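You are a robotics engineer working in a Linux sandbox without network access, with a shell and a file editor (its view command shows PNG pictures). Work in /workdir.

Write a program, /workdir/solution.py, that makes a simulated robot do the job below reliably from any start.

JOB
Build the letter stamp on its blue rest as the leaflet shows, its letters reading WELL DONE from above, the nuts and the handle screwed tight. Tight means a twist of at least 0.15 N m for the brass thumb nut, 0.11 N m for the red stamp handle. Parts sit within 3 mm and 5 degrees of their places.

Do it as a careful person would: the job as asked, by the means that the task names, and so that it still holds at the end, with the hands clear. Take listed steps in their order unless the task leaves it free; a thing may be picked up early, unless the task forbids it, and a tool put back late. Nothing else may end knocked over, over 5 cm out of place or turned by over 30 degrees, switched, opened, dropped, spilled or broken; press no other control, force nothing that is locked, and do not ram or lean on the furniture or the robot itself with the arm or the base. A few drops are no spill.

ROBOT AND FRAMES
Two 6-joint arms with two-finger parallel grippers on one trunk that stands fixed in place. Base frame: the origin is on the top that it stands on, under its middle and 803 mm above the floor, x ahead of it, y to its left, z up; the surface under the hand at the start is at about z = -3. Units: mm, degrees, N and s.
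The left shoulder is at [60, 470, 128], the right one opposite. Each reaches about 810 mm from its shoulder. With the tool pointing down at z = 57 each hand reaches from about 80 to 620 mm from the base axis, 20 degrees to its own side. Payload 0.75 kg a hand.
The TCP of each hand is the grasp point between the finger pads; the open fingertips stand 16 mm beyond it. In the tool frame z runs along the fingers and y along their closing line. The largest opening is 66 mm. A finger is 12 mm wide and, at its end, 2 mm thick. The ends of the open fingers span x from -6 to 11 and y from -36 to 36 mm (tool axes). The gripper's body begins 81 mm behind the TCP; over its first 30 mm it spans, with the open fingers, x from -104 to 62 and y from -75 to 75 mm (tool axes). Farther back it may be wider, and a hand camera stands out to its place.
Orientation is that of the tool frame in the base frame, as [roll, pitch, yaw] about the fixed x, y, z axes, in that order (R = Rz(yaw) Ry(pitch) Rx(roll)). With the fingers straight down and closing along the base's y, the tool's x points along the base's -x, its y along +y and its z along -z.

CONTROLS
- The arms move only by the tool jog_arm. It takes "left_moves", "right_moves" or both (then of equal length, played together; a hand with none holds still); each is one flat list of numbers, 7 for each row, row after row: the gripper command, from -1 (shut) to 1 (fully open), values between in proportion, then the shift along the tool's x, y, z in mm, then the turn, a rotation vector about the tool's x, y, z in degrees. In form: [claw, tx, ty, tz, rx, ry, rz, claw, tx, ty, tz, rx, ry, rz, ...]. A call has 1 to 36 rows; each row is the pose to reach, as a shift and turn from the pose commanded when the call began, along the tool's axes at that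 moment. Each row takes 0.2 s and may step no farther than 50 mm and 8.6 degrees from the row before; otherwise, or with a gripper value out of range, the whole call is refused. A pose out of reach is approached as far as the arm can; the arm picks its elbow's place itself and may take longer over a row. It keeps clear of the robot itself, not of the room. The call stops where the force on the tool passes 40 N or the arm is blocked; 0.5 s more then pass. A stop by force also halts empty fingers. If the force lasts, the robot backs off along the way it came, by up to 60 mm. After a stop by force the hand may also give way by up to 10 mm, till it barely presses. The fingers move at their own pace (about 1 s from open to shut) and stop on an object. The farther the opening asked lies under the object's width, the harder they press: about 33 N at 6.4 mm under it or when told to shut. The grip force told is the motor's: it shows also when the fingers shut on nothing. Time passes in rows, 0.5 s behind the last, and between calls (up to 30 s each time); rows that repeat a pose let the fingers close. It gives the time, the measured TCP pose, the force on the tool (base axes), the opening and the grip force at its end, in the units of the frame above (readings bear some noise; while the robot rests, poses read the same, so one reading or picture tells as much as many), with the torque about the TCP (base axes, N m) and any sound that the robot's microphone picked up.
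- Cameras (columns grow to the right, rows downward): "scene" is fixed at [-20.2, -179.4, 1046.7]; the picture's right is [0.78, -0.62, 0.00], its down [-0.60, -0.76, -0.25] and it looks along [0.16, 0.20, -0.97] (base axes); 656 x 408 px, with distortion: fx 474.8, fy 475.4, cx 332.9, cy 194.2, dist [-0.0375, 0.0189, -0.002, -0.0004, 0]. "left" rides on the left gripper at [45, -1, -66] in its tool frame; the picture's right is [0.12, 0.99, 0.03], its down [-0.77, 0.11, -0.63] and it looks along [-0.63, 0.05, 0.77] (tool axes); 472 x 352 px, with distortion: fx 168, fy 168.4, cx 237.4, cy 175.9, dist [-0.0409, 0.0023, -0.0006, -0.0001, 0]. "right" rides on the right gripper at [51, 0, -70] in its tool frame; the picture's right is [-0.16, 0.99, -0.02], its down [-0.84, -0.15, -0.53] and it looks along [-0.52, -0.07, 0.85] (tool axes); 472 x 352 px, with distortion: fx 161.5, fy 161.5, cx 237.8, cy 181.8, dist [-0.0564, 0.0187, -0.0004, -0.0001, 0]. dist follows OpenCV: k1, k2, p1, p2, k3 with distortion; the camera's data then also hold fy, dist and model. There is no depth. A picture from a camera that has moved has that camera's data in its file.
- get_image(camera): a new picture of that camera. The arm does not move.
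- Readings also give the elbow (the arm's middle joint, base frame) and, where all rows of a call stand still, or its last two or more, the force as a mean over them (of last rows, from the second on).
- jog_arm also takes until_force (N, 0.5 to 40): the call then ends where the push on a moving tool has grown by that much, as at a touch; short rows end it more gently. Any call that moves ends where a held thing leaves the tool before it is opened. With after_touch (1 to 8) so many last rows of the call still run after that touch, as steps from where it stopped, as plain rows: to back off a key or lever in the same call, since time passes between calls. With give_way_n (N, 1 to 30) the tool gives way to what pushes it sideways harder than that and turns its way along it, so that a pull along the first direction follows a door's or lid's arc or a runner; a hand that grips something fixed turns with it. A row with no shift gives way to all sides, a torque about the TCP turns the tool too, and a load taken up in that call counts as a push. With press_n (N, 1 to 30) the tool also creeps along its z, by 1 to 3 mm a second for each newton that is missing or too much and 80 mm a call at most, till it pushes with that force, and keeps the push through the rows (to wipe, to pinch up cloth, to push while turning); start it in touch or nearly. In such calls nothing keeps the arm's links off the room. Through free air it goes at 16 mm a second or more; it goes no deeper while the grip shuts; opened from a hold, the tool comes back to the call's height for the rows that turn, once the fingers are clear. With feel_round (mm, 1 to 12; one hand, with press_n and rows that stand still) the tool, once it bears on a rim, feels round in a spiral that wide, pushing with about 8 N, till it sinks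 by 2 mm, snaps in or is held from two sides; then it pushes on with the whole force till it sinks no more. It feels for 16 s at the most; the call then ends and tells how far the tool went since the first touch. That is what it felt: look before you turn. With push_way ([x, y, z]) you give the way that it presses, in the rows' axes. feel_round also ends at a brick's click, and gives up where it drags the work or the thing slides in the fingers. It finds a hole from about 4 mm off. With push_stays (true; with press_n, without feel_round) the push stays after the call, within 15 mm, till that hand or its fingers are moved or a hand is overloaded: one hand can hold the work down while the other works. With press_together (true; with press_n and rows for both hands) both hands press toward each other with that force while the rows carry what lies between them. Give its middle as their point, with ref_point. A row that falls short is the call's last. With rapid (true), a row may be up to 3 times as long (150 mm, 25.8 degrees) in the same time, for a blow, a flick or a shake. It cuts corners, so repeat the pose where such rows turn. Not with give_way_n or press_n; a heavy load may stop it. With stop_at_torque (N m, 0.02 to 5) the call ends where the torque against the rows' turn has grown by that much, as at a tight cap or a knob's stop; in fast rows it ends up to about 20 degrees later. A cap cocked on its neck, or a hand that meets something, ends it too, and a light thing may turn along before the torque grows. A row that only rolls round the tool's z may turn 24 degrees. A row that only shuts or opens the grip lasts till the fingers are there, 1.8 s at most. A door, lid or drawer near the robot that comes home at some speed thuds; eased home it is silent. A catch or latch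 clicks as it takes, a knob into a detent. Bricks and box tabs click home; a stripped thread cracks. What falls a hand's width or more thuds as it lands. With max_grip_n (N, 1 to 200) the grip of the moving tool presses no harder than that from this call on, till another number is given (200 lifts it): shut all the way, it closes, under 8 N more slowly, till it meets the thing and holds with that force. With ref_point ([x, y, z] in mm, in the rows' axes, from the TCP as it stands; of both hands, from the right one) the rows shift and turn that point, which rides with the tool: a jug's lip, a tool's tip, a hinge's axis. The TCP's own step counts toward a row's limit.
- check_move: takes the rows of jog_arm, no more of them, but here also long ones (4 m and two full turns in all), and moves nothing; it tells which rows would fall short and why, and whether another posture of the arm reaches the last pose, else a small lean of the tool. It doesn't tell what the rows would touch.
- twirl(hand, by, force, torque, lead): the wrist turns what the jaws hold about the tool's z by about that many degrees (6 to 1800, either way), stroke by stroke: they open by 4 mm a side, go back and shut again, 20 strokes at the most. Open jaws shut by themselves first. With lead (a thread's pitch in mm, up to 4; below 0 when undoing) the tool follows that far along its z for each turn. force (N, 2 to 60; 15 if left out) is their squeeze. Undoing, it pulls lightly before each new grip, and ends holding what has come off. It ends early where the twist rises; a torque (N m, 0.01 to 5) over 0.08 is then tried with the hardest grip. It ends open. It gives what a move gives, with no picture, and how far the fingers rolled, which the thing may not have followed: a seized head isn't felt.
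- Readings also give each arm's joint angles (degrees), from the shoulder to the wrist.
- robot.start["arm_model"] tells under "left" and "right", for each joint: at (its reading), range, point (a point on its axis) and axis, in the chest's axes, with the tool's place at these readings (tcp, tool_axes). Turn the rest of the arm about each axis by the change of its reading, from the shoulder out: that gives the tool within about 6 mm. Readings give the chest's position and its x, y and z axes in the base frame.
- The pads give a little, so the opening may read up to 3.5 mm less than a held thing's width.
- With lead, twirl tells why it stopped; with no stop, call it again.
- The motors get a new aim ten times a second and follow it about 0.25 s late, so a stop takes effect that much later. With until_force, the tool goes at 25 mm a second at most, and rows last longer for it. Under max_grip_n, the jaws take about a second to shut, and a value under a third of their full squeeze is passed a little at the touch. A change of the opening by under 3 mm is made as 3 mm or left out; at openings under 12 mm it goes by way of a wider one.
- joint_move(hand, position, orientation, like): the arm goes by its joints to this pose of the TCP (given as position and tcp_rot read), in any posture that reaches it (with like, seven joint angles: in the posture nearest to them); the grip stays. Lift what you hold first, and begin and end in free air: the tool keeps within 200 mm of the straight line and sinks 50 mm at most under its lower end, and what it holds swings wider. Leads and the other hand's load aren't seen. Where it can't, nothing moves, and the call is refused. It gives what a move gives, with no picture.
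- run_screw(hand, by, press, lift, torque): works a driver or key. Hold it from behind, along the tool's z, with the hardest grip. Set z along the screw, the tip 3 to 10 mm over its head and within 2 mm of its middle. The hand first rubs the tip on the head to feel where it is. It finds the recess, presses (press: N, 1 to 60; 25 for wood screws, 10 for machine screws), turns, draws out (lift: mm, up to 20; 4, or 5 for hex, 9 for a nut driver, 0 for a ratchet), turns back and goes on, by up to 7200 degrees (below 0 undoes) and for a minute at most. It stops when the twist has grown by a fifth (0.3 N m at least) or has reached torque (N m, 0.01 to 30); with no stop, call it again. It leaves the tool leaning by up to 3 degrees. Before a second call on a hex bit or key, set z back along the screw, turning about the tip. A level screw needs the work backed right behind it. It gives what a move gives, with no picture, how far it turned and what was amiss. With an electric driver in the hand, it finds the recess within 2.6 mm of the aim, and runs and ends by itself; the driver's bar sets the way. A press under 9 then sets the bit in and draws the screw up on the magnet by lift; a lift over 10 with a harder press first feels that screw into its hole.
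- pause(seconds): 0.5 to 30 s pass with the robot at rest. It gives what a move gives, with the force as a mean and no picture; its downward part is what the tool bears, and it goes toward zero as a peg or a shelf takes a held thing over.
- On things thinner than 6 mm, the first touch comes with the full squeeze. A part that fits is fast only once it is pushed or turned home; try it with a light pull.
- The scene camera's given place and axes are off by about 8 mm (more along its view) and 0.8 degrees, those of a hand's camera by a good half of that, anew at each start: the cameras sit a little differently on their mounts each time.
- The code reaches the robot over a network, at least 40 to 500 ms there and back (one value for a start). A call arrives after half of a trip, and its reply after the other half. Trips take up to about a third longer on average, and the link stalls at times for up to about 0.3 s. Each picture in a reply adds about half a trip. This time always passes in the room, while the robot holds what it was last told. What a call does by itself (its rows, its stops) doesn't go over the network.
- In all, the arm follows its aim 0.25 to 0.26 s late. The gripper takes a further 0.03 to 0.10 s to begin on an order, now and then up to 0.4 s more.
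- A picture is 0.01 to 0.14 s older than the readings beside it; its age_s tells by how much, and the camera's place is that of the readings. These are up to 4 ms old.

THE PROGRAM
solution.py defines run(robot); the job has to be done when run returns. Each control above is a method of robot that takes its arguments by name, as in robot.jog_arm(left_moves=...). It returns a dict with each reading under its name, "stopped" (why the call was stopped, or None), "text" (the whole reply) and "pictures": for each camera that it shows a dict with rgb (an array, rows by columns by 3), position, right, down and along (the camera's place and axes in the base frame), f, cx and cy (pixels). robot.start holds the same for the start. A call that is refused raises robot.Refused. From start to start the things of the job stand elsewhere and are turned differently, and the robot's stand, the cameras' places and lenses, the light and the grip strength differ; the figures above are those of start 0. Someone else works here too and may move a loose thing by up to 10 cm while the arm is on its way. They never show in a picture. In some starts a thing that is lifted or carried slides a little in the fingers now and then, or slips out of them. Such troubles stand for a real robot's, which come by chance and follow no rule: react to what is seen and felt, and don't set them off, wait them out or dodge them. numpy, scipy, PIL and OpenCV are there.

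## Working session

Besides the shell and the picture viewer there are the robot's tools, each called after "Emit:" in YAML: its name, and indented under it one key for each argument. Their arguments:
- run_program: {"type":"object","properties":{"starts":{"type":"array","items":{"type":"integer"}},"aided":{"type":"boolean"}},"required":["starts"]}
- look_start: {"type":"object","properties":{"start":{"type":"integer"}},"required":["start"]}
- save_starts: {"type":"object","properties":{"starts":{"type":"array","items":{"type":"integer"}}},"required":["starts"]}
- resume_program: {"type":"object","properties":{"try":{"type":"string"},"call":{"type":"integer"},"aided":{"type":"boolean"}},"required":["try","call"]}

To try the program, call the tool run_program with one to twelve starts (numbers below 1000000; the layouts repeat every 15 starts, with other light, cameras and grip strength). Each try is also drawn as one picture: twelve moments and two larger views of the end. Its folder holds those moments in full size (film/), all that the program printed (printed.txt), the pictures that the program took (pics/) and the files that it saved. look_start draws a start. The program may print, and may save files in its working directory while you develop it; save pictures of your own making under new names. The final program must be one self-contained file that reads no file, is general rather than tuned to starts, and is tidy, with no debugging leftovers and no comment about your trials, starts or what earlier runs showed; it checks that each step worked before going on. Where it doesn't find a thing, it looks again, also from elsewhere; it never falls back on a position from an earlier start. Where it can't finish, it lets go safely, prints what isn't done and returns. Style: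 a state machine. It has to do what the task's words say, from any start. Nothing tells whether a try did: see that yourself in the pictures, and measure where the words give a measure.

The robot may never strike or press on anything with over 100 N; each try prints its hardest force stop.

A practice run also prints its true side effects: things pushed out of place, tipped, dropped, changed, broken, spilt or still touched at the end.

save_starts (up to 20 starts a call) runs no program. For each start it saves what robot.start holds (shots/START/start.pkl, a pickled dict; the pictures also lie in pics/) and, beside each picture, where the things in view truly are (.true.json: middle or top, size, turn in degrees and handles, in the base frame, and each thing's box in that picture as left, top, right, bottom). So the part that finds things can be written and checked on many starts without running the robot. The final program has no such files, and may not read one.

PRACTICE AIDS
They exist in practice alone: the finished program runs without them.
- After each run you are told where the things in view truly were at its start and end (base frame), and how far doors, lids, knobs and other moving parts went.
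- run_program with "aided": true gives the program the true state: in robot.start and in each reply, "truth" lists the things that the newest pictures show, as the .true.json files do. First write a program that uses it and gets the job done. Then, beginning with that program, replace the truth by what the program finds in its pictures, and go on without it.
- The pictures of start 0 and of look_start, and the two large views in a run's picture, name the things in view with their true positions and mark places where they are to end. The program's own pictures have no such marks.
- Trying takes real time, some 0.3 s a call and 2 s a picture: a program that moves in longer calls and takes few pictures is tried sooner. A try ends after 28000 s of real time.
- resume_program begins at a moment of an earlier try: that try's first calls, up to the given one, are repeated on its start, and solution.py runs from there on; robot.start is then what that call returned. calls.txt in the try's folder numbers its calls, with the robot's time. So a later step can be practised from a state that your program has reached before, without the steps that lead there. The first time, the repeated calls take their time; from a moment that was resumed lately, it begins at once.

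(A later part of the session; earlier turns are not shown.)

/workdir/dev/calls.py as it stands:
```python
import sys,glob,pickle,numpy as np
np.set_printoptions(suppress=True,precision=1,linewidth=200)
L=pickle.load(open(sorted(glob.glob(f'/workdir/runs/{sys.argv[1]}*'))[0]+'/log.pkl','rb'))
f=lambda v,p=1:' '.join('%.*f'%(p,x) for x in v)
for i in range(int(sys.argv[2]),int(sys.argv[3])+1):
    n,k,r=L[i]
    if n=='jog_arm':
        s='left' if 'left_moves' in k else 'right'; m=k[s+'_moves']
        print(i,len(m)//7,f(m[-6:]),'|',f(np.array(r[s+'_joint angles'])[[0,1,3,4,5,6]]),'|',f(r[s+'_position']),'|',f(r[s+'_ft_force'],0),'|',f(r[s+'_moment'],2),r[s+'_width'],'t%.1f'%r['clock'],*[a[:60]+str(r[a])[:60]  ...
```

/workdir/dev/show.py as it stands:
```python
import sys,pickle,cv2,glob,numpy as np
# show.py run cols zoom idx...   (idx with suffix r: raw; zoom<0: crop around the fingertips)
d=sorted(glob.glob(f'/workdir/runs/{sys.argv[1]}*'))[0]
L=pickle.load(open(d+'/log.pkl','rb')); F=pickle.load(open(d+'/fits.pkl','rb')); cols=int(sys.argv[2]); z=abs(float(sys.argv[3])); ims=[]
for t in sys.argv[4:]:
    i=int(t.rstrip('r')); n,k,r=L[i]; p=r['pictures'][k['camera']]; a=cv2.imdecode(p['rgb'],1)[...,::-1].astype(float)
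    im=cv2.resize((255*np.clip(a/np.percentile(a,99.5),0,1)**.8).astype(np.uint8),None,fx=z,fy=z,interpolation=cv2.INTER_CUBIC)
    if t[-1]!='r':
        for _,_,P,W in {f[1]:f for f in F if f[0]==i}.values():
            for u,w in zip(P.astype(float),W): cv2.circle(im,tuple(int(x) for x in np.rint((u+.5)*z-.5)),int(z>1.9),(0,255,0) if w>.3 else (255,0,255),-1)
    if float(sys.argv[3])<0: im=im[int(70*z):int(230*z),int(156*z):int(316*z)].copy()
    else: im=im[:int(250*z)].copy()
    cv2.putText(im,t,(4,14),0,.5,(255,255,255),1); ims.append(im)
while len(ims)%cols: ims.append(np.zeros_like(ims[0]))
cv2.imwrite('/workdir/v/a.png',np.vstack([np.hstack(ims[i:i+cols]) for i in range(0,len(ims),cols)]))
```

```bash
cd /workdir && awk '/^SCREW/{n++} n>=2' runs/017_start3/say.txt | grep -v "twist [0-9]* -3" | grep -v "claw [0-9]* [34]0" | awk '/twist [0-9]+ [24] /{printf "%s/%s/%s ", $6,$8,$10; next} /^ look [0-9]+ off/{print $7,$8,$9,$10,$11,$12,$13,$14,$15; next} /^ look/{print "   ",$(NF-3),$(NF-2),$(NF-1),$NF; next} /^  go/{next} {print}' | cut -c1-260 | head -120
```

```text
SCREW nut r(169 -11 9)/-92/0 f(169 -10 33)/87/0 n(166 -69 56)/-133/0 n(171 49 53)/-163/0
  twist 247 317 True j7 166.9 M 0.06 lag 0.6 w 21.4 F (-1 -2 4) (-0.3 0.1 25.8)
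    off (2.5 -2.2 3.1)
  claw 254 0 22.2 9.4 f(169 -11 33)/88/0 n(166 -70 55)/-89/0 n(171 48 53)/-163/0
  twist 257 320 True j7 167.5 M 0.05 lag 0.4 w 22.0 F (-0 -1 -0) (0.1 0.8 23.1)
    off (0.9 -1.1 4.7)
  claw 264 0 22.4 9.6 f(169 -10 33)/88/0 n(167 -69 54)/-54/0 n(172 49 53)/-163/0
  twist 267 321 True j7 167.6 M 0.05 lag 0.4 w 22.1 F (-0 3 -0) (-0.7 -1.1 24.3)
    off (0.5 -0.9 4.5)
  claw 274 0 22.4 9.8 f(169 -11 33)/88/0 n(167 -70 53)/-17/0 n(172 48 53)/-163/0
  twist 277 321 True j7 167.5 M 0.03 lag 0.3 w 22.1 F (1 4 -1) (-0.4 -0.5 24.2)
    off (0.4 -0.9 3.6)
  claw 284 0 22.4 9.7 f(169 -11 33)/88/0 n(167 -70 52)/18/0 n(172 48 53)/-163/0
  twist 287 321 True j7 167.9 M 0.03 lag 0.4 w 22.1 F (-0 -2 -1) (-1.1 1.3 24.1)
    off (-0.1 -0.9 2.8)
  claw 294 0 22.4 9.5 f(169 -11 33)/87/0 n(167 -69 52)/55/0 n(172 48 53)/-163/0
  twist 297 321 True j7 167.7 M 0.04 lag 0.5 w 22.1 F (0 -1 -1) (-0.4 -0.5 21.4)
    off (0.0 -0.8 2.6)
  claw 304 0 22.4 9.8 f(169 -11 33)/88/0 n(167 -70 51)/91/0 n(172 48 53)/-163/0
  twist 307 321 True j7 167.3 M 0.04 lag 0.5 w 22.2 F (-1 -0 0) (-0.2 1.4 23.8)
    off (-0.1 -0.9 1.6)
  claw 314 0 22.8 10.0 f(169 -10 33)/88/0 n(167 -69 50)/129/0 n(172 49 53)/-163/0
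   # 315 {'stopped': 'stopped in row 16 (right hand): the torque grew by the amount asked; the commanded pose is now the measured on', 'stopped in row 16 (right hand)': 'the torque grew by the amount asked; the commanded pose is now the measured one'}
  twist 315 321 False j7 -39.0 M -0.07 lag 0.0 w 22.1 F (-0 0 0) (-0.2 -1.3 21.0)
  twist 317 -113 True j7 -152.9 M -0.02 lag 0.4 w 30.0 F (1 -1 -1) (-0.4 -1.0 21.0)
    off (0.0 -0.9 1.2)
  claw 320 0 22.1 10.1 r(169 -11 9)/-92/0 f(169 -10 33)/88/0 n(167 -69 50)/43/0 n(171 49 53)/-162/0
  claw 321 0 21.6 31.8
-153.0/0.01/1.0 -151.4/0.14/1.4 -149.5/0.16/1.5 -147.9/0.19/1.9 -145.8/0.21/1.8 r(169 -11 9)/-92/0 f(169 -10 33)/87/0 n(166 -69 50)/40/0
-143.9/0.19/1.9 -142.1/0.22/2.1 -139.9/0.26/1.9 -138.3/0.24/2.3 -136.3/0.26/2.3 r(169 -11 9)/-92/0 f(169 -10 33)/87/0 n(166 -69 50)/35/0
-134.1/0.24/2.0 -132.3/0.27/2.2 -130.0/0.22/1.8 -127.8/0.13/1.7 -123.8/-0.07/-0.5 r(169 -11 9)/-92/0 f(168 -11 33)/88/1 n(165 -70 50)/33/1
-122.4/0.00/-0.0 -120.5/0.03/0.1 -119.0/0.05/0.5 -117.0/0.11/0.6 -114.9/0.04/0.3 r(169 -11 9)/-92/0 f(168 -11 34)/88/2 n(165 -70 50)/33/2
   # 346 {'stopped': 'stopped in row 1 (right hand): the held thing left the tool; the commanded pose is now the measured one', 'stopped in row 1 (right hand)': 'the held thing left the tool; the commanded pose is now the measured one'}
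-114.0/0.00/0.0 -112.2/0.03/-0.0 -110.2/0.01/-0.0 -108.5/-0.01/0.3 -106.6/0.00/0.4     50)/33/1 n(170 49 53)/-163/1
-102.3/0.02/0.1 -98.5/0.00/0.3 -94.5/0.00/0.2 -90.3/0.02/0.0 -86.3/0.03/-0.1     50)/33/0 n(171 49 53)/-163/0
-82.3/0.04/0.0 -78.6/0.00/0.2 -74.3/0.01/0.0 -70.3/0.04/0.0 -66.5/-0.02/0.1     50)/33/0 n(171 49 53)/-163/0
-62.4/0.02/0.0 -58.4/0.02/0.0 -54.5/0.02/0.1 -50.6/0.04/0.2 -46.7/0.01/0.2     50)/33/0 n(171 49 53)/-163/0
-42.7/0.07/0.2 -38.4/0.03/0.0 -34.7/0.02/0.2 -30.6/0.03/0.2 -26.7/0.03/0.3     50)/33/0 n(171 49 53)/-163/0
-22.9/0.00/0.4 -18.7/0.03/0.3 -14.6/0.01/0.2 -10.7/0.04/0.2 -6.5/0.03/0.0     50)/33/0 n(171 49 53)/-163/0
-2.6/0.00/0.2 1.4/0.02/0.2 5.3/0.03/0.2 9.1/0.03/0.3 13.2/0.06/0.2     50)/33/0 n(171 49 53)/-163/0
17.8/0.00/-0.3 21.3/0.01/0.1 25.0/0.09/0.4 29.4/0.05/0.0 33.0/0.02/0.3     50)/33/0 n(171 49 53)/-163/0
    50)/33/0 n(171 49 53)/-163/0
RELEASE nut t=672 s=1.023
    off (-0.0 -1.0 1.2)
GRASP handle t=677 s=1.022
     look 399 ha:62/0.68/1.9 look 399 ha:62/0.68/1.9
    look 401 ha:73/0.57/1.3 ha:73/0.57/1.0
  claw 402 0 30.6 33.0
CARRY handle t=688 s=1.022
    off (4.0 1.6 43.8)
SEAT handle t=697 s=1.023
    off (0.4 -0.1 14.1)
    off (-1.3 0.7 8.6)
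    off (0.4 0.1 13.3)
    off (-1.3 1.7 7.7)
    off (0.7 0.5 13.3)
    off (-0.7 -1.1 3.8)
SCREW handle r(168 -10 9)/-93/0 f(168 -9 33)/87/0 n(165 -68 50)/33/0 n(170 50 53)/-163/0 h(169 -10 70)/-92/2
  twist 426 314 True j7 167.4 M -0.01 lag 0.3 w 30.6 F (-0 -3 3) (0.2 0.9 45.0)
    off (-1.3 -2.9 0.5)
  claw 433 0 30.4 9.8 f(169 -9 33)/87/0 h(169 -10 67)/-45/0
  twist 436 320 True j7 167.7 M 0.02 lag 0.5 w 30.2 F (-0 1 0) (-0.3 1.5 47.4)
    off (-1.0 -2.7 -0.2)
  claw 443 0 30.6 9.5 f(169 -10 33)/87/0 h(169 -11 66)/-4/0
  twist 446 320 True j7 167.8 M 0.06 lag 0.5 w 30.6 F (0 2 -0) (-1.5 1.6 44.7)
    off (-1.3 -3.3 -1.3)
  claw 453 0 30.6 10.1 f(168 -10 33)/87/0 h(169 -11 65)/40/0
   # 454 {'stopped': 'stopped in row 13 (right hand): the torque grew by the amount asked; the commanded pose is now the measured on', 'stopped in row 13 (right hand)': 'the torque grew by the amount asked; the commanded pose is now the measured one'}
  twist 454 320 False j7 -59.1 M -0.15 lag 0.0 w 30.6 F (-1 -0 0) (-0.7 1.4 44.5)
  twist 456 -92 True j7 -151.8 M -0.01 lag 1.0 w 40.6 F (-0 -1 -0) (-0.2 1.7 44.1)
    off (-1.5 -3.3 -2.0)
  claw 459 0 29.9 10.0 r(168 -10 9)/-93/0 f(169 -9 33)/87/0 h(169 -10 65)/-54/0
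  claw 460 0 29.4 32.6
-152.8/0.13/1.7 -150.9/0.18/1.9 -149.2/0.20/2.1 -147.1/0.19/2.1 -145.1/0.21/2.0 r(168 -10 9)/-93/0 f(168 -10 33)/87/0 h(168 -10 65)/-63/0
-143.4/0.27/2.4 -141.8/0.33/2.8 -139.6/0.35/2.6 -138.0/0.40/3.0 -136.1/0.36/3.1 r(168 -10 9)/-93/0 f(168 -10 33)/87/0 h(169 -10 65)/-64/0
-132.4/0.13/1.3 -130.6/0.19/1.5 -129.2/0.18/2.0 -127.2/0.23/1.9 -123.7/0.00/0.3 r(168 -10 9)/-93/0 f(168 -10 33)/87/0 h(168 -11 65)/-64/0
-122.0/0.03/0.5 -120.1/0.12/0.6    # 481 {'stopped': 'stopped in row 3 (right hand): the held thing left the tool; the commanded pose is now the measured one', 'stopped in row 3 (right hand)': 'the held thing left the tool; the commanded pose is now the measur
-117.4/0.00/0.0 -115.6/0.05/0.0 -113.5/-0.01/-0.1     34)/87/2 h(166 -11 66)/-63/2
-111.5/-0.03/0.0 -109.7/0.00/0.1 -107.6/0.01/0.0 -105.2/-0.01/-0.4 -103.5/-0.01/-0.1     34)/87/2 h(166 -11 66)/-63/2
-99.6/0.00/0.0 -95.6/-0.03/-0.1 -91.8/0.02/0.1 -87.6/-0.02/-0.1 -83.8/-0.02/0.2     34)/87/2 h(166 -11 66)/-63/2
-79.5/0.05/-0.2 -75.4/0.03/-0.4 -71.8/0.02/-0.0 -67.7/-0.02/-0.1 -63.7/0.00/-0.1     34)/87/1 h(167 -11 66)/-63/1
-59.5/0.01/-0.3 -55.7/0.02/-0.2 -51.8/0.03/-0.1 -47.6/0.05/-0.2 -43.6/0.01/-0.3     33)/87/0 h(168 -10 65)/-63/0
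-39.7/0.02/-0.2 -35.6/0.00/-0.3 -31.7/0.02/-0.1 -27.8/0.01/-0.1 -23.8/0.02/-0.1     33)/87/0 h(168 -11 65)/-63/0
-19.7/0.00/-0.2 -15.5/0.03/-0.4 -11.8/0.02/-0.1 -7.6/0.01/-0.3 -3.8/-0.01/-0.1     33)/87/0 h(168 -10 65)/-63/0
0.1/0.04/-0.0 4.2/0.03/-0.2 8.4/0.07/-0.4 12.3/-0.01/-0.3 16.2/0.04/-0.2     33)/87/0 h(168 -10 65)/-63/0
20.0/0.06/-0.1 24.0/0.07/-0.2 27.8/0.09/-0.1 32.1/0.10/-0.4 36.1/0.07/-0.3     33)/87/0 h(168 -10 65)/-63/0
    33)/87/0 h(168 -10 65)/-63/0
RELEASE handle t=886 s=1.023
    off (0.4 -0.4 -4.2)
FINISH handle t=891 s=1.023
!! The stamp is built.
```

```bash
cd /workdir && python dev/calls.py 017 319 340 | cut -c1-140 | awk 'NR%2==0'; sed -n '/^GRASP handle/,/^SCREW/p' runs/017_start3/say.txt | grep look | cut -c1-200; python dev/show.py 017 3 -2.5 399 401 407 421 441 536 2>&1 | tail -1
```

```text
320 4 0.0 0.0 0.0 0.0 0.0 0.0 | 74.1 16.9 99.0 2.9 63.3 -154.1 | 165.5 -66.5 67.6 | -1 -3 -0 | 0.07 0.02 0.01 22.1 t583.6 right joints allow
322 3 0.0 -0.0 0.0 -0.0 -0.0 2.0 | 74.1 16.9 99.0 2.9 63.3 -153.0 | 165.5 -66.5 67.6 | -0 -2 0 | 0.03 -0.01 0.01 21.4 t586.2 right joints al
324 3 0.0 0.0 0.0 0.0 -0.0 2.0 | 74.1 16.9 99.0 2.9 63.3 -149.6 | 165.7 -66.6 67.6 | -1 -3 -1 | 0.02 -0.11 0.16 21.4 t588.8 right joints all
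326 3 0.0 0.0 0.0 0.0 0.0 2.0 | 74.1 16.9 99.0 2.8 63.3 -145.9 | 165.8 -66.6 67.6 | 0 -3 0 | 0.05 -0.12 0.21 21.4 t591.4 right joints allow 
329 3 0.0 0.0 0.0 -0.0 -0.0 2.0 | 74.0 16.9 99.0 2.8 63.3 -142.1 | 166.0 -66.6 67.6 | 2 -3 1 | 0.04 -0.12 0.22 21.4 t594.2 right joints allo
331 3 0.0 0.0 0.0 -0.0 0.0 2.0 | 74.0 16.9 99.0 2.8 63.3 -138.3 | 166.1 -66.6 67.6 | -0 -4 0 | 0.06 -0.08 0.24 21.4 t596.8 right joints allo
334 3 0.0 0.0 0.0 -0.0 -0.0 2.0 | 74.0 16.9 99.0 2.8 63.3 -134.1 | 166.3 -66.7 67.6 | 1 -3 0 | 0.05 -0.08 0.24 21.4 t599.7 right joints allo
336 3 0.0 -0.0 0.0 -0.0 0.0 2.0 | 73.9 16.9 99.0 2.8 63.3 -130.0 | 166.8 -66.7 67.6 | 0 -2 0 | 0.11 -0.09 0.22 21.4 t602.3 right joints allo
338 3 -0.0 0.0 0.0 -0.0 0.0 2.0 | 73.7 16.9 98.9 2.7 63.3 -123.8 | 169.3 -66.8 68.2 | 1 -1 0 | -0.04 -0.01 -0.07 19.9 t604.9 right joints al
 look 399 ha:62/0.68/1.9
 look 401 ha:73/0.57/1.3 ha:73/0.57/1.0
 look 405 ha:65/0.52/0.7 ha:60/0.53/0.4 re:260/0.59/2.6 re:260/0.59/1.4 fr:89/0.88/1.2 pl:158/0.67/5.8 pl:164/0.73/5.8 hand (-0.0 -0.0 -43.3) 0.1 off (4.0 1.6 43.8)
 look 407 ha:64/0.52/1.2 ha:64/0.52/0.8 re:208/0.64/2.0 fr:86/0.94/1.2 pl:95/0.61/2.7 pl:136/0.72/3.1 hand (-0.0 -0.0 -43.3) 0.0 off (0.4 -0.1 14.1)
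 look 411 ha:64/0.51/1.1 ha:64/0.52/0.9 re:195/0.63/1.0 fr:66/0.92/1.3 pl:83/0.62/1.3 hand (0.0 -0.0 -43.4) 0.0 off (-1.3 0.7 8.6)
 look 413 ha:64/0.50/0.7 ha:62/0.52/0.5 re:202/0.64/1.3 fr:82/0.92/1.5 pl:98/0.62/2.0 hand (0.0 -0.0 -43.4) 0.0 off (0.4 0.1 13.3)
 look 416 ha:60/0.51/1.2 ha:58/0.51/0.9 re:181/0.65/1.5 fr:26/0.90/0.5 pl:61/0.52/1.1 pl:61/0.65/3.1 hand (0.0 -0.0 -43.4) 0.1 off (-1.3 1.7 7.7)
 look 418 ha:60/0.52/0.9 ha:58/0.51/0.6 re:192/0.65/1.8 fr:33/0.85/0.9 pl:64/0.61/2.0 pl:75/0.63/1.9 hand (0.1 -0.0 -43.4) 0.1 off (0.7 0.5 13.3)
 look 423 ha:61/0.47/0.7 ha:60/0.49/0.7 re:209/0.61/1.5 re:204/0.61/1.2 fr:76/0.90/1.5 pl:103/0.77/5.0 pl:110/0.78/4.7 hand (0.1 -0.0 -43.3) 0.1 off (-0.7 -1.1 3.8)
KeyError: 'pictures'
```

```bash
cd /workdir && ls && wc -l src/*.py dev/*.py && cat src/a_geom.py src/b_parts.py
```

```text
dev
pics
runs
shots
solution.py
src
start0
v
   217 src/a_geom.py
   122 src/b_parts.py
    63 src/c_belief.py
   114 src/d_things.py
   146 src/e_view.py
   151 src/f_hand.py
    89 src/g_find.py
    95 src/h_parts.py
   156 src/i_bench.py
   211 src/j_job.py
    38 dev/base0.py
     4 dev/build.py
    29 dev/c1.py
     9 dev/calls.py
    12 dev/crop.py
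    11 dev/d0.py
    28 dev/d1.py
     8 dev/ed.py
    10 dev/f1.py
    14 dev/f2.py
    54 dev/f3.py
   107 dev/fit0.py
    20 dev/g1.py
    36 dev/k1.py
    48 dev/k2.py
    24 dev/kin0.py
    13 dev/l1.py
     6 dev/l2.py
    11 dev/lib.py
    13 dev/m1.py
    45 dev/m2.py
    20 dev/m3.py
    13 dev/mont.py
    18 dev/plot.py
     7 dev/r1.py
    22 dev/replay.py
    15 dev/show.py
    54 dev/spy.py
    28 dev/t.py
    28 dev/x1.py
     7 dev/x2.py
    40 dev/x3.py
    62 dev/x4.py
    19 dev/x5.py
    68 dev/xb.py
  2305 total
import itertools

import cv2
import numpy as np
from scipy import ndimage, optimize
from scipy.spatial import ConvexHull
from scipy.spatial.transform import Rotation


# ---------------------------------------------------------------- geometry

def turn(vector):
    """Rotation matrix of a rotation vector in degrees."""
    return cv2.Rodrigues(np.radians(np.asarray(vector, float)))[0]


def turn_of(matrix):
    axis = np.array([matrix[2, 1] - matrix[1, 2], matrix[0, 2] - matrix[2, 0], matrix[1, 0] - matrix[0, 1]])
    angle = np.arctan2(norm(axis), np.trace(matrix[:3, :3]) - 1)
    if angle > 3:
        return Rotation.from_matrix(matrix[:3, :3]).as_rotvec(degrees=True)
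    return unit(axis) * np.degrees(angle)


def pose(place=(0, 0, 0), rotation=None):
    matrix = np.eye(4)
    matrix[:3, 3] = place
    if rotation is not None:
        matrix[:3, :3] = rotation
    return matrix


def flat(x=0.0, y=0.0, z=0.0, yaw=0.0):
    return pose((x, y, z), turn((0, 0, yaw)))


def nudge(six):
    """The pose for a shift (mm) and a rotation vector (degrees)."""
    return pose(six[:3], turn(six[3:6]))


def six_of(matrix):
    return np.r_[matrix[:3, 3], turn_of(matrix)]


def inv(matrix):
    return pose(-matrix[:3, :3].T @ matrix[:3, 3], matrix[:3, :3].T)


def apply(matrix, points):
    return np.asarray(points, float) @ matrix[:3, :3].T + matrix[:3, 3]


def yaw_of(matrix):
    return np.degrees(np.arctan2(matrix[1, 0], matrix[0, 0]))


def tilt_of(matrix):
    return np.degrees(np.arccos(np.clip(matrix[2, 2], -1, 1)))


def wrap(angle, period=360.0):
    return (angle + period / 2) % period - period / 2


def norm(vector):
    return np.linalg.norm(vector, axis=-1)


def unit(vector):
    return vector / np.maximum(norm(vector), 1e-9)[..., None]


class Picture:
    """One camera image with its lens; points are given in the camera's axes."""

    def __init__(self, data):
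        self.rgb = np.asarray(data["rgb"], np.float32)
        self.height, self.width = self.rgb.shape[:2]
        self.focal = np.array([data["f"], data.get("fy", data["f"])], float)
        self.centre = np.array([data["cx"], data["cy"]], float)
        self.dist = np.array(data.get("dist", np.zeros(5)), float)
        axes = np.array([data["right"], data["down"], data["along"]], float).T
        self.told = pose(data["position"], Rotation.from_matrix(axes).as_matrix())
        smooth = cv2.blur(self.rgb, (3, 1))
        self.faint = 1.0 + 1.5 * np.median(norm(smooth[1:] - smooth[:-1]))

    def project(self, points):
        depth = np.maximum(points[..., 2], 1.0)
        x, y = points[..., 0] / depth, points[..., 1] / depth
        k1, k2, p1, p2, k3 = self.dist
        r2 = np.minimum(x * x + y * y, 4.5)
        gain = 1 + r2 * (k1 + r2 * (k2 + r2 * k3))
        u = x * gain + 2 * p1 * x * y + p2 * (r2 + 2 * x * x)
        v = y * gain + p1 * (r2 + 2 * y * y) + 2 * p2 * x * y
        return np.stack([u, v], -1) * self.focal + self.centre

    def rays(self, pixels):
        lens = np.array([[self.focal[0], 0, self.centre[0]], [0, self.focal[1], self.centre[1]], [0, 0, 1]])
        stop = (cv2.TERM_CRITERIA_COUNT, 30, 0)
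        pixels = np.asarray(pixels, float).reshape(-1, 1, 2)
        flat_rays = cv2.undistortPointsIter(pixels, lens, self.dist, None, None, stop)[:, 0]
        return np.c_[flat_rays, np.ones(len(flat_rays))]

    def inside(self, pixels, margin=2):
        return ((pixels >= margin) & (pixels <= np.array([self.width, self.height]) - 1 - margin)).all(-1)

    def sample(self, pixels, image=None):
        """Values of the image at a two-dimensional array of pixels."""
        image = self.rgb if image is None else image
        spots = np.clip(pixels, -5, 2000).astype(np.float32)
        return cv2.remap(image, spots, None, cv2.INTER_CUBIC, borderMode=cv2.BORDER_REPLICATE)


# ------------------------------------------------------------------ shapes

ANY = (0.0, 0.0, 0.0)


def rectangle(length, width, x=0.0, y=0.0):
    return np.array([[1, -1], [1, 1], [-1, 1], [-1, -1]]) * [length / 2, width / 2] + [x, y]


def polygon(diameter, x=0.0, y=0.0, sides=16):
    angles = np.arange(sides) * 2 * np.pi / sides
    return np.c_[np.cos(angles), np.sin(angles)] * diameter / 2 / np.cos(np.pi / sides) + [x, y]


class Shape:
    """Points along a rigid thing's edges, and the convex solids that can hide them.

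    An edge point has a direction, the normals of its two faces, and a tint: the mix of
    colours that falls off across its outline (ANY where that is not known). Marks are
    the edges of holes and letters. The level is the height of the edges that show best.
    """

    def __init__(self, spacing, level):
        self.spacing, self.middle, self.radius = spacing, np.array([0.0, 0, level]), 0.0
        self.rows, self.solids, self.balls = [], [], []

    def edge(self, start, end, face, other, tint, outline_only=False, mark=False):
        count = max(1, int(norm(end - start) / self.spacing + 0.37))
        for share in (np.arange(count) + 0.8) / (count + 0.6):
            self.rows.append(np.r_[start + share * (end - start), unit(end - start), face, other, tint, outline_only, mark])

    def prism(self, corners, low, high, tint=ANY, foot=True, creases=True, edges=True):
        up = np.array([0.0, 0, 1])
        sides = np.roll(corners, -1, 0) - corners
        normals = unit(np.c_[sides[:, 1], -sides[:, 0], np.zeros(len(sides))])
        for i, (a, b) in enumerate(zip(corners, np.roll(corners, -1, 0)) if edges else ()):
            self.edge(np.r_[a, high], np.r_[b, high], up, normals[i], tint, not creases)
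            self.edge(np.r_[a, low], np.r_[a, high], normals[i - 1], normals[i], tint, not creases or len(corners) > 4)
            if foot:
                self.edge(np.r_[a, low], np.r_[b, low], normals[i], -up, tint, not creases)
        limits = np.r_[(normals[:, :2] * corners).sum(1), high, -low]
        self.solids.append((np.vstack([normals, up, -up]), limits))

    def hole(self, corners, high, tint=ANY):
        for a, b in zip(corners, np.roll(corners, -1, 0)):
            wall = unit(np.array([a[1] - b[1], b[0] - a[0], 0]))
            self.edge(np.r_[b, high], np.r_[a, high], np.array([0.0, 0, 1]), wall, tint, mark=True)

    def lump(self, corners):
        planes = np.unique(ConvexHull(corners).equations.round(4), axis=0)
        self.solids.append((planes[:, :3], -planes[:, 3]))

    def ball(self, height, radii, tint=ANY):
        self.balls.append((np.array([0.0, 0, height]), np.array(radii, float), tint))

    def done(self):
        self.rows = np.array(self.rows)
        self.radius = norm(self.rows[:, :3]).max()
        return self

    def seen_from(self, eye):
        """Edge points, their directions and tints, and which of them face the eye.

        Each direction is signed so that the thing lies to its left, seen from the eye.
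        """
        points, along, face, other, tint = (self.rows[:, i:i + 3] for i in range(0, 15, 3))
        sight = eye - points
        first, second = (sight * face).sum(1) > 0, (sight * other).sum(1) > 0
        facing = np.where(self.rows[:, 15] > 0, first ^ second, first | second)
        along = along * np.where(first, 1, -1)[:, None]
        plain = first & second & ((face[:, 2] < 0.9) | (tint.sum(1) < 0.9))
        tint = tint * ~plain[:, None]
        for middle, radii, ball_tint in self.balls:
            view = (eye - middle) / radii
            across = unit(np.cross(view, [0.3, 1, 0.1]))
            angles = np.linspace(0, 2 * np.pi, 48, endpoint=False)[:, None]
            ring = np.cos(angles) * across + np.sin(angles) * np.cross(unit(view), across)
            rim = view / (view @ view) + ring * np.sqrt(max(1 - 1 / (view @ view), 0))
            points = np.vstack([points, middle + rim * radii])
            along = np.vstack([along, unit(np.cross(view, ring) * radii)])
            tint = np.vstack([tint, np.tile(ball_tint, (48, 1))])
            facing = np.r_[facing, np.ones(48, bool)]
        return points, along, tint, facing

    def gap(self, points):
        """About how far the nearest of the points lies outside the solids."""
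        return min((points @ normals.T - limits).max(1).min() for normals, limits in self.solids)

    def hides(self, eye, points, grown=-0.1):
        """Which of the points lie behind this shape, grown by so much, seen from the eye."""
        sight = eye - points
        hidden = np.zeros(len(points), bool)
        for normals, limits in self.solids:
            speed = sight @ normals.T + 1e-9
            reach = (limits + grown - points @ normals.T) / speed
            enter = np.where(speed < 0, reach, 0).max(1)
            leave = np.where(speed > 0, reach, 1).min(1)
            hidden |= np.maximum(enter, 0) < leave
        for middle, radii, _ in self.balls:
            start, way = (points - middle) / (radii + grown), sight / (radii + grown)
            share = np.clip(-(start * way).sum(1) / (way * way).sum(1), 0, 1)
            hidden |= norm(start + share[:, None] * way) < 1
        return hidden


# The parts at their nominal size, in mm. Each part's origin is the middle of its underside.
REST_LENGTH, REST_WIDTH, REST_FLOOR = 176.67, 84.01, 7.29
LEDGE_FROM, LEDGE_TO, LEDGE_WIDTH, LEDGE_TOP = 50.36, 74.34, 60.02, 15.25
WALL_THICK, WALL_TOP = 3.06, 21.22
FRAME_LENGTH, FRAME_WIDTH, FRAME_THICK = 144.00, 55.58, 9.67
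SLOT_WIDTH, SLOT_PITCH, ROW_PITCH = 14.44, 20.09, 32.58
STUD_AT, STUD_WIDTH, STUD_TOP, COLLAR_WIDTH, COLLAR_TOP = 57.49, 5.44, 37.17, 9.34, 20.89
PLATE_LENGTH, PLATE_WIDTH, PLATE_THICK, PLATE_HOLE, PLATE_STUD_TOP = 143.85, 53.42, 8.66, 7.09, 15.88
HEAD_WIDTH, STEM_WIDTH, STEM_TOP, BLOCK_TOP = 16.84, 13.20, 14.06, 25.05
NUT_WIDTH, NUT_TOP, NUT_HOLE = 21.36, 12.40, 7.56
NECK_WIDTH, KNOB_WIDTH, KNOB_AT, HANDLE_TOP = 20.70, 31.52, 36.22, 42.31
THREAD_PITCH = 1.0

PALE, DARK = (0.1, 0.3, 0.9), (-0.6, -0.6, -0.3)
BLUE, RED, BRIGHT = (-0.8, -0.1, 0.6), (0.45, -0.9, 0.0), (0.6, 0.6, 0.5)


def slot_place(row, column):
    """The middle of a slot in the frame's axes: x runs along the words, y up the letters."""
    return (column - 1.5) * SLOT_PITCH, (0.5 - row) * ROW_PITCH


def rest_shape():
    shape = Shape(3.0, REST_FLOOR)
    shape.prism(rectangle(REST_LENGTH, REST_WIDTH), 0, REST_FLOOR, BLUE)
    length, middle = LEDGE_TO - LEDGE_FROM, (LEDGE_TO + LEDGE_FROM) / 2
    for end in (-1, 1):
        shape.prism(rectangle(length, LEDGE_WIDTH, end * middle), REST_FLOOR, LEDGE_TOP)
        shape.prism(rectangle(WALL_THICK, LEDGE_WIDTH + 2 * WALL_THICK, end * (LEDGE_TO + WALL_THICK / 2)),
                    REST_FLOOR, WALL_TOP)
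        for side in (-1, 1):
            shape.prism(rectangle(length, WALL_THICK, end * middle, side * (LEDGE_WIDTH + WALL_THICK) / 2),
                        REST_FLOOR, WALL_TOP)
    return shape.done()


def frame_shape():
    shape = Shape(3.0, FRAME_THICK)
    shape.prism(rectangle(FRAME_LENGTH, FRAME_WIDTH), 0, FRAME_THICK, PALE)
    for row, column in itertools.product(range(2), range(4)):
        shape.hole(rectangle(SLOT_WIDTH, SLOT_WIDTH, *slot_place(row, column)), FRAME_THICK, PALE)
    for x in (-STUD_AT, STUD_AT):
        shape.prism(polygon(COLLAR_WIDTH, x, sides=12), FRAME_THICK, COLLAR_TOP, foot=False)
        shape.prism(polygon(STUD_WIDTH, x, sides=12), COLLAR_TOP, STUD_TOP, foot=False)
    return shape.done()


def plate_shape():
    shape = Shape(3.0, PLATE_THICK)
    shape.prism(rectangle(PLATE_LENGTH, PLATE_WIDTH), 0, PLATE_THICK)
    for x in (-STUD_AT, STUD_AT):
        shape.hole(polygon(PLATE_HOLE, x, sides=12), PLATE_THICK)
    shape.prism(polygon(STUD_WIDTH, sides=12), PLATE_THICK, PLATE_STUD_TOP, PALE, creases=False)
    return shape.done()


def arc(x, width, start, end):
    angles = np.radians(np.linspace(start, end, 25))
    return list(zip(x + width * np.cos(angles), 5.4 * np.sin(angles)))


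DARK_LETTERS = "EA"
STROKES = {
    "W": [[(-5.4, 5.4), (-2.7, -5.4), (0, 2.2), (2.7, -5.4), (5.4, 5.4)]],
    "E": [[(4, 5.4), (-3.8, 5.4), (-3.8, -5.4), (4, -5.4)], [(-3.8, 0), (2.6, 0)]],
    "L": [[(-3.5, 5.4), (-3.5, -5.4), (4, -5.4)]],
    "D": [[(-3.5, 5.4), (-3.5, -5.4)] + arc(-1, 5.5, -90, 90) + [(-3.5, 5.4)]],
    "O": [arc(0, 4.4, 0, 360)],
    "N": [[(-3.8, -5.4), (-3.8, 5.4), (3.8, -5.4), (3.8, 5.4)]],
    "A": [[(-4.4, -5.4), (0, 5.4), (4.4, -5.4)], [(-2.7, -1.6), (2.7, -1.6)]],
    "T": [[(-4.4, 5.4), (4.4, 5.4)], [(0, 5.4), (0, -5.4)]],
}


def glyph(letter):
    """A picture of the letter, 20 mm square at 20 pixels a mm, with rows along y."""
    sheet = np.zeros((401, 401), np.uint8)
    return cv2.polylines(sheet, [np.int32(np.rint(np.multiply(stroke, 20) + 200)) for stroke in STROKES[letter]], False, 1, 41)


def block_shape(letter):
    shape = Shape(2.0, BLOCK_TOP)
    shape.prism(rectangle(HEAD_WIDTH, HEAD_WIDTH), STEM_TOP, BLOCK_TOP)
    shape.prism(rectangle(STEM_WIDTH, STEM_WIDTH), 0, STEM_TOP)
    for contour in cv2.findContours(glyph(letter), cv2.RETR_LIST, cv2.CHAIN_APPROX_NONE)[0]:
        corners = np.insert(contour[::-36, 0] / 20 - 10, 2, BLOCK_TOP, axis=1)
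        for start, end in zip(corners, np.roll(corners, -1, 0)):
            shape.edge(start, end, (0, 0, 1), (0, 0, -1), DARK if letter in DARK_LETTERS else BRIGHT, mark=True)
    return shape.done()


def nut_shape():
    shape = Shape(2.0, NUT_TOP)
    shape.prism(polygon(NUT_WIDTH, sides=10), 0, NUT_TOP)
    shape.hole(polygon(NUT_HOLE, sides=10), NUT_TOP)
    return shape.done()


def handle_shape():
    shape = Shape(2.0, KNOB_AT)
    shape.prism(polygon(NECK_WIDTH), 0, KNOB_AT, RED)
    shape.ball(KNOB_AT, (KNOB_WIDTH / 2, KNOB_WIDTH / 2, HANDLE_TOP - KNOB_AT), RED)
    return shape.done()


def finger_shape(opening):
    """Both fingers in the tool's axes: three straight outline edges each, and their bulk."""
    shape = Shape(4.0, 0.0)
    tip, heel, root = np.array([[8.4, -0.25, 16.0], [-1.55, -0.25, 16.0], [-23.7, 5.95, -44.2]])
    nail, back = np.array([[8.4, 1.8, 16.0], [17.2, 21.85, -29.2]])
    blade = [tip, heel, root, nail, (-1.5, 1.5, 16), (20, 6, -44), (20, 28, -44), (-23.5, 28, -44)]
    knuckle = [(x, y, z) for x, z in ((19, -36), (33, -52), (33, -80), (-30, -80), (-23, -44)) for y in (6, 45)]
    for side in (-1, 1):
        def placed(points):
            return np.add(points, (0, opening / 2, 0)) * (1, side, 1)
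        for start, end in ((root, heel), (heel, tip), (nail, back)):
            shape.edge(*placed([end, start])[::side], (1, 0, 0), (-1, 0, 0), DARK)
        shape.lump(placed(blade))
        shape.lump(placed(knuckle))
    return shape.done()
```

```bash
cd /workdir && cat src/c_belief.py src/d_things.py
```

```text
# ------------------------------------------------------------------ belief

class Belief:
    """One Gaussian over all that is only roughly known: the arms' errors, the cameras'
    mounts, the parts' common scale and each thing's pose. Entries are kept by key."""

    def __init__(self):
        self.mean, self.cov, self.slots = np.zeros(0), np.zeros((0, 0)), {}
        self.asked = set()

    def __getitem__(self, key):
        self.asked.add(key)
        return self.mean[self.slots[key]]

    def reset(self, key, spread):
        """Start the entry afresh: zero, give or take the spread."""
        if key not in self.slots:
            self.slots[key] = len(self.mean) + np.arange(len(spread))
            self.mean = np.pad(self.mean, (0, len(spread)))
            self.cov = np.pad(self.cov, (0, len(spread)))
        self.fade(key, spread, 0.0)

    def fade(self, key, spread, kept):
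        """Forget all but a share of what was learnt about the entry."""
        slot = self.slots[key]
        self.mean[slot] *= kept
        self.cov[slot] *= kept
        self.cov[:, slot] *= kept
        self.loosen(key, np.multiply(spread, np.sqrt(1 - kept ** 2)))

    def loosen(self, key, spread):
        slot = self.slots[key]
        self.cov[slot, slot] += np.square(spread)

    def slope(self, function):
        """The function's value and its derivative by the entries that it reads."""
        self.asked = set()
        value = function()
        slope = np.zeros((len(value), len(self.mean)))
        for i in np.concatenate([self.slots[key] for key in self.asked]):
            self.mean[i] += 0.01
            slope[:, i] = (function() - value) / 0.01
            self.mean[i] -= 0.01
        return value, slope

    def learn(self, function, weight, pull, floor):
        """Take in that the function's value is about zero (an iterated Kalman step).

        weight and pull are the measurement's normal equations, floor its least error.
        """
        before = self.mean.copy()
        for _ in range(4):
            value, slope = self.slope(function)
            spread = slope @ self.cov @ slope.T + np.diag(np.square(floor))
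            gain = self.cov @ slope.T @ np.linalg.inv(np.eye(len(value)) + weight @ spread)
            after = before + gain @ (pull - weight @ (value + slope @ (before - self.mean)))
            change, self.mean = abs(after - self.mean).max(), after
            if change < 0.5:
                break
        self.cov = self.cov - gain @ weight @ slope @ self.cov
        self.cov = (self.cov + self.cov.T) / 2


class Table:
    def __init__(self, belief):
        self.belief = belief
        belief.reset(self, [4.0])

    def pose(self):
        return flat(z=self.belief[self][0] - 4.0)


class Fingers:
    """A hand's fingers as a thing to be seen."""

    name, shaky = "fingers", 1.0

    def __init__(self, hand):
        self.pose, self.shape = hand.pose, finger_shape(hand.opening)

    @staticmethod
    def scale():
        return 1.0

    size = scale


class Linkage:
    """The kinematics of one arm, from its told model."""

    JOINTS = [0, 1, 3, 4, 5, 6]

    def __init__(self, model, chest):
        self.at, self.range, points, axes = (np.array(model[key], float)[self.JOINTS]
                                             for key in ("at", "range", "point", "axis"))
        self.points, self.axes = points + chest, unit(axes)
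        self.tool = pose(np.add(model["tcp"], chest), Rotation.from_matrix(np.transpose(model["tool_axes"])).as_matrix())

    def chain(self, angles):
        """The tool's pose, and each joint's axis and a point on it."""
        rotation, shift, axes, points = np.eye(3), np.zeros(3), [], []
        for axis, point, angle in zip(self.axes, self.points, angles - self.at):
            axes.append(rotation @ axis)
            points.append(rotation @ point + shift)
            rotation = rotation @ turn(axis * angle)
            shift = points[-1] - rotation @ point
        return pose(shift, rotation) @ self.tool, np.array(axes), np.array(points)

    def slope(self, angles):
        """The tool's pose, and its shift and turn for a degree of each joint."""
        tool, axes, points = self.chain(angles)
        return tool, np.vstack([np.radians(np.cross(axes, tool[:3, 3] - points).T), axes.T])

    def load(self, angles):
        """Roughly the torque of the arm's own weight at each joint, in N m."""
        tool, axes, points = self.chain(angles)
        torques = np.zeros(6)
        for joint, end in ((1, points[2]), (2, points[4]), (4, tool[:3, 3])):
            lever = (points[joint] + end) / 2 - points[:joint + 1]
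            torques[:joint + 1] += 0.0075 * (lever[:, 0] * axes[:joint + 1, 1] - lever[:, 1] * axes[:joint + 1, 0])
        return torques

    def solve(self, goal, angles):
        """Joint angles near the given ones that reach the goal, or None; the last joint is left free."""
        weights = np.array([1, 1, 1, 4, 4, 4.0])
        for _ in range(60):
            tool, slope = self.slope(angles)
            miss = np.r_[goal[:3, 3] - tool[:3, 3], turn_of(goal @ inv(tool))] * weights
            if norm(miss) < 0.003:
                return angles
            slope = slope * weights[:, None]
            step = np.linalg.solve(slope.T @ slope + 0.01 * np.eye(6), slope.T @ miss)
            angles = angles + step * min(1, 20 / abs(step).max())
            angles[:5] = np.clip(angles[:5], *self.range[:5].T)
        return None


class Arm:
    """Where a hand and its camera truly are: the readings, corrected by the believed errors."""

    PLAY = (0.25, 0.25, 0.25, 0.1, 0.1, 0.1)

    def __init__(self, belief, side, start):
        self.belief, self.side = belief, side
        self.linkage = Linkage(start["arm_model"][side], np.round(start["chest position"]))
        belief.reset((side, "joints"), (0.9, 0.9, 0.9, 2.4, 1.5, 2.2))
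        belief.reset((side, "sag"), (0.001, 0.15, 0.2, 0.4, 0.4, 0.001))
        belief.reset((side, "stand"), (3.0, 3.0, 2.5, 0.5, 0.5, 0.3))
        belief.reset((side, "mount"), (3.0, 3.0, 8.0, 0.4, 0.4, 0.4))
        belief.reset((side, "play"), self.PLAY)
        self.read = None
        self.take(start)
        self.mount = inv(self.read) @ Picture(start["pictures"][side]).told

    def take(self, reply):
        """Take over the readings of a reply."""
        rotation = Rotation.from_euler("xyz", reply[self.side + "_tcp_rot"], degrees=True).as_matrix()
        before, self.read = self.read, pose(reply[self.side + "_position"], rotation)
        told = np.array(reply[self.side + "_joint angles"], float)[Linkage.JOINTS]
        solved = self.linkage.solve(self.read, told)
        self.angles = told if solved is None or abs(solved - told).max() > 1 else solved
        self.load = self.linkage.load(self.angles)
        self.opening = reply[self.side + "_width"]
        if before is not None:
            travel = norm(six_of(inv(before) @ self.read) * (1, 1, 1, 2, 2, 2))
            self.belief.fade((self.side, "play"), self.PLAY, np.exp(-travel / 60))

    def pose(self, angles=None):
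        angles, load = (self.angles, self.load) if angles is None else (angles, self.linkage.load(angles))
        joints, sag, stand, play = (self.belief[self.side, key] for key in ("joints", "sag", "stand", "play"))
        shoulder = pose(self.linkage.points[0])
        return shoulder @ nudge(stand) @ inv(shoulder) @ self.linkage.chain(angles + joints + sag * load)[0] @ nudge(play)

    def camera(self):
        return self.pose() @ self.mount @ nudge(self.belief[self.side, "mount"])
```

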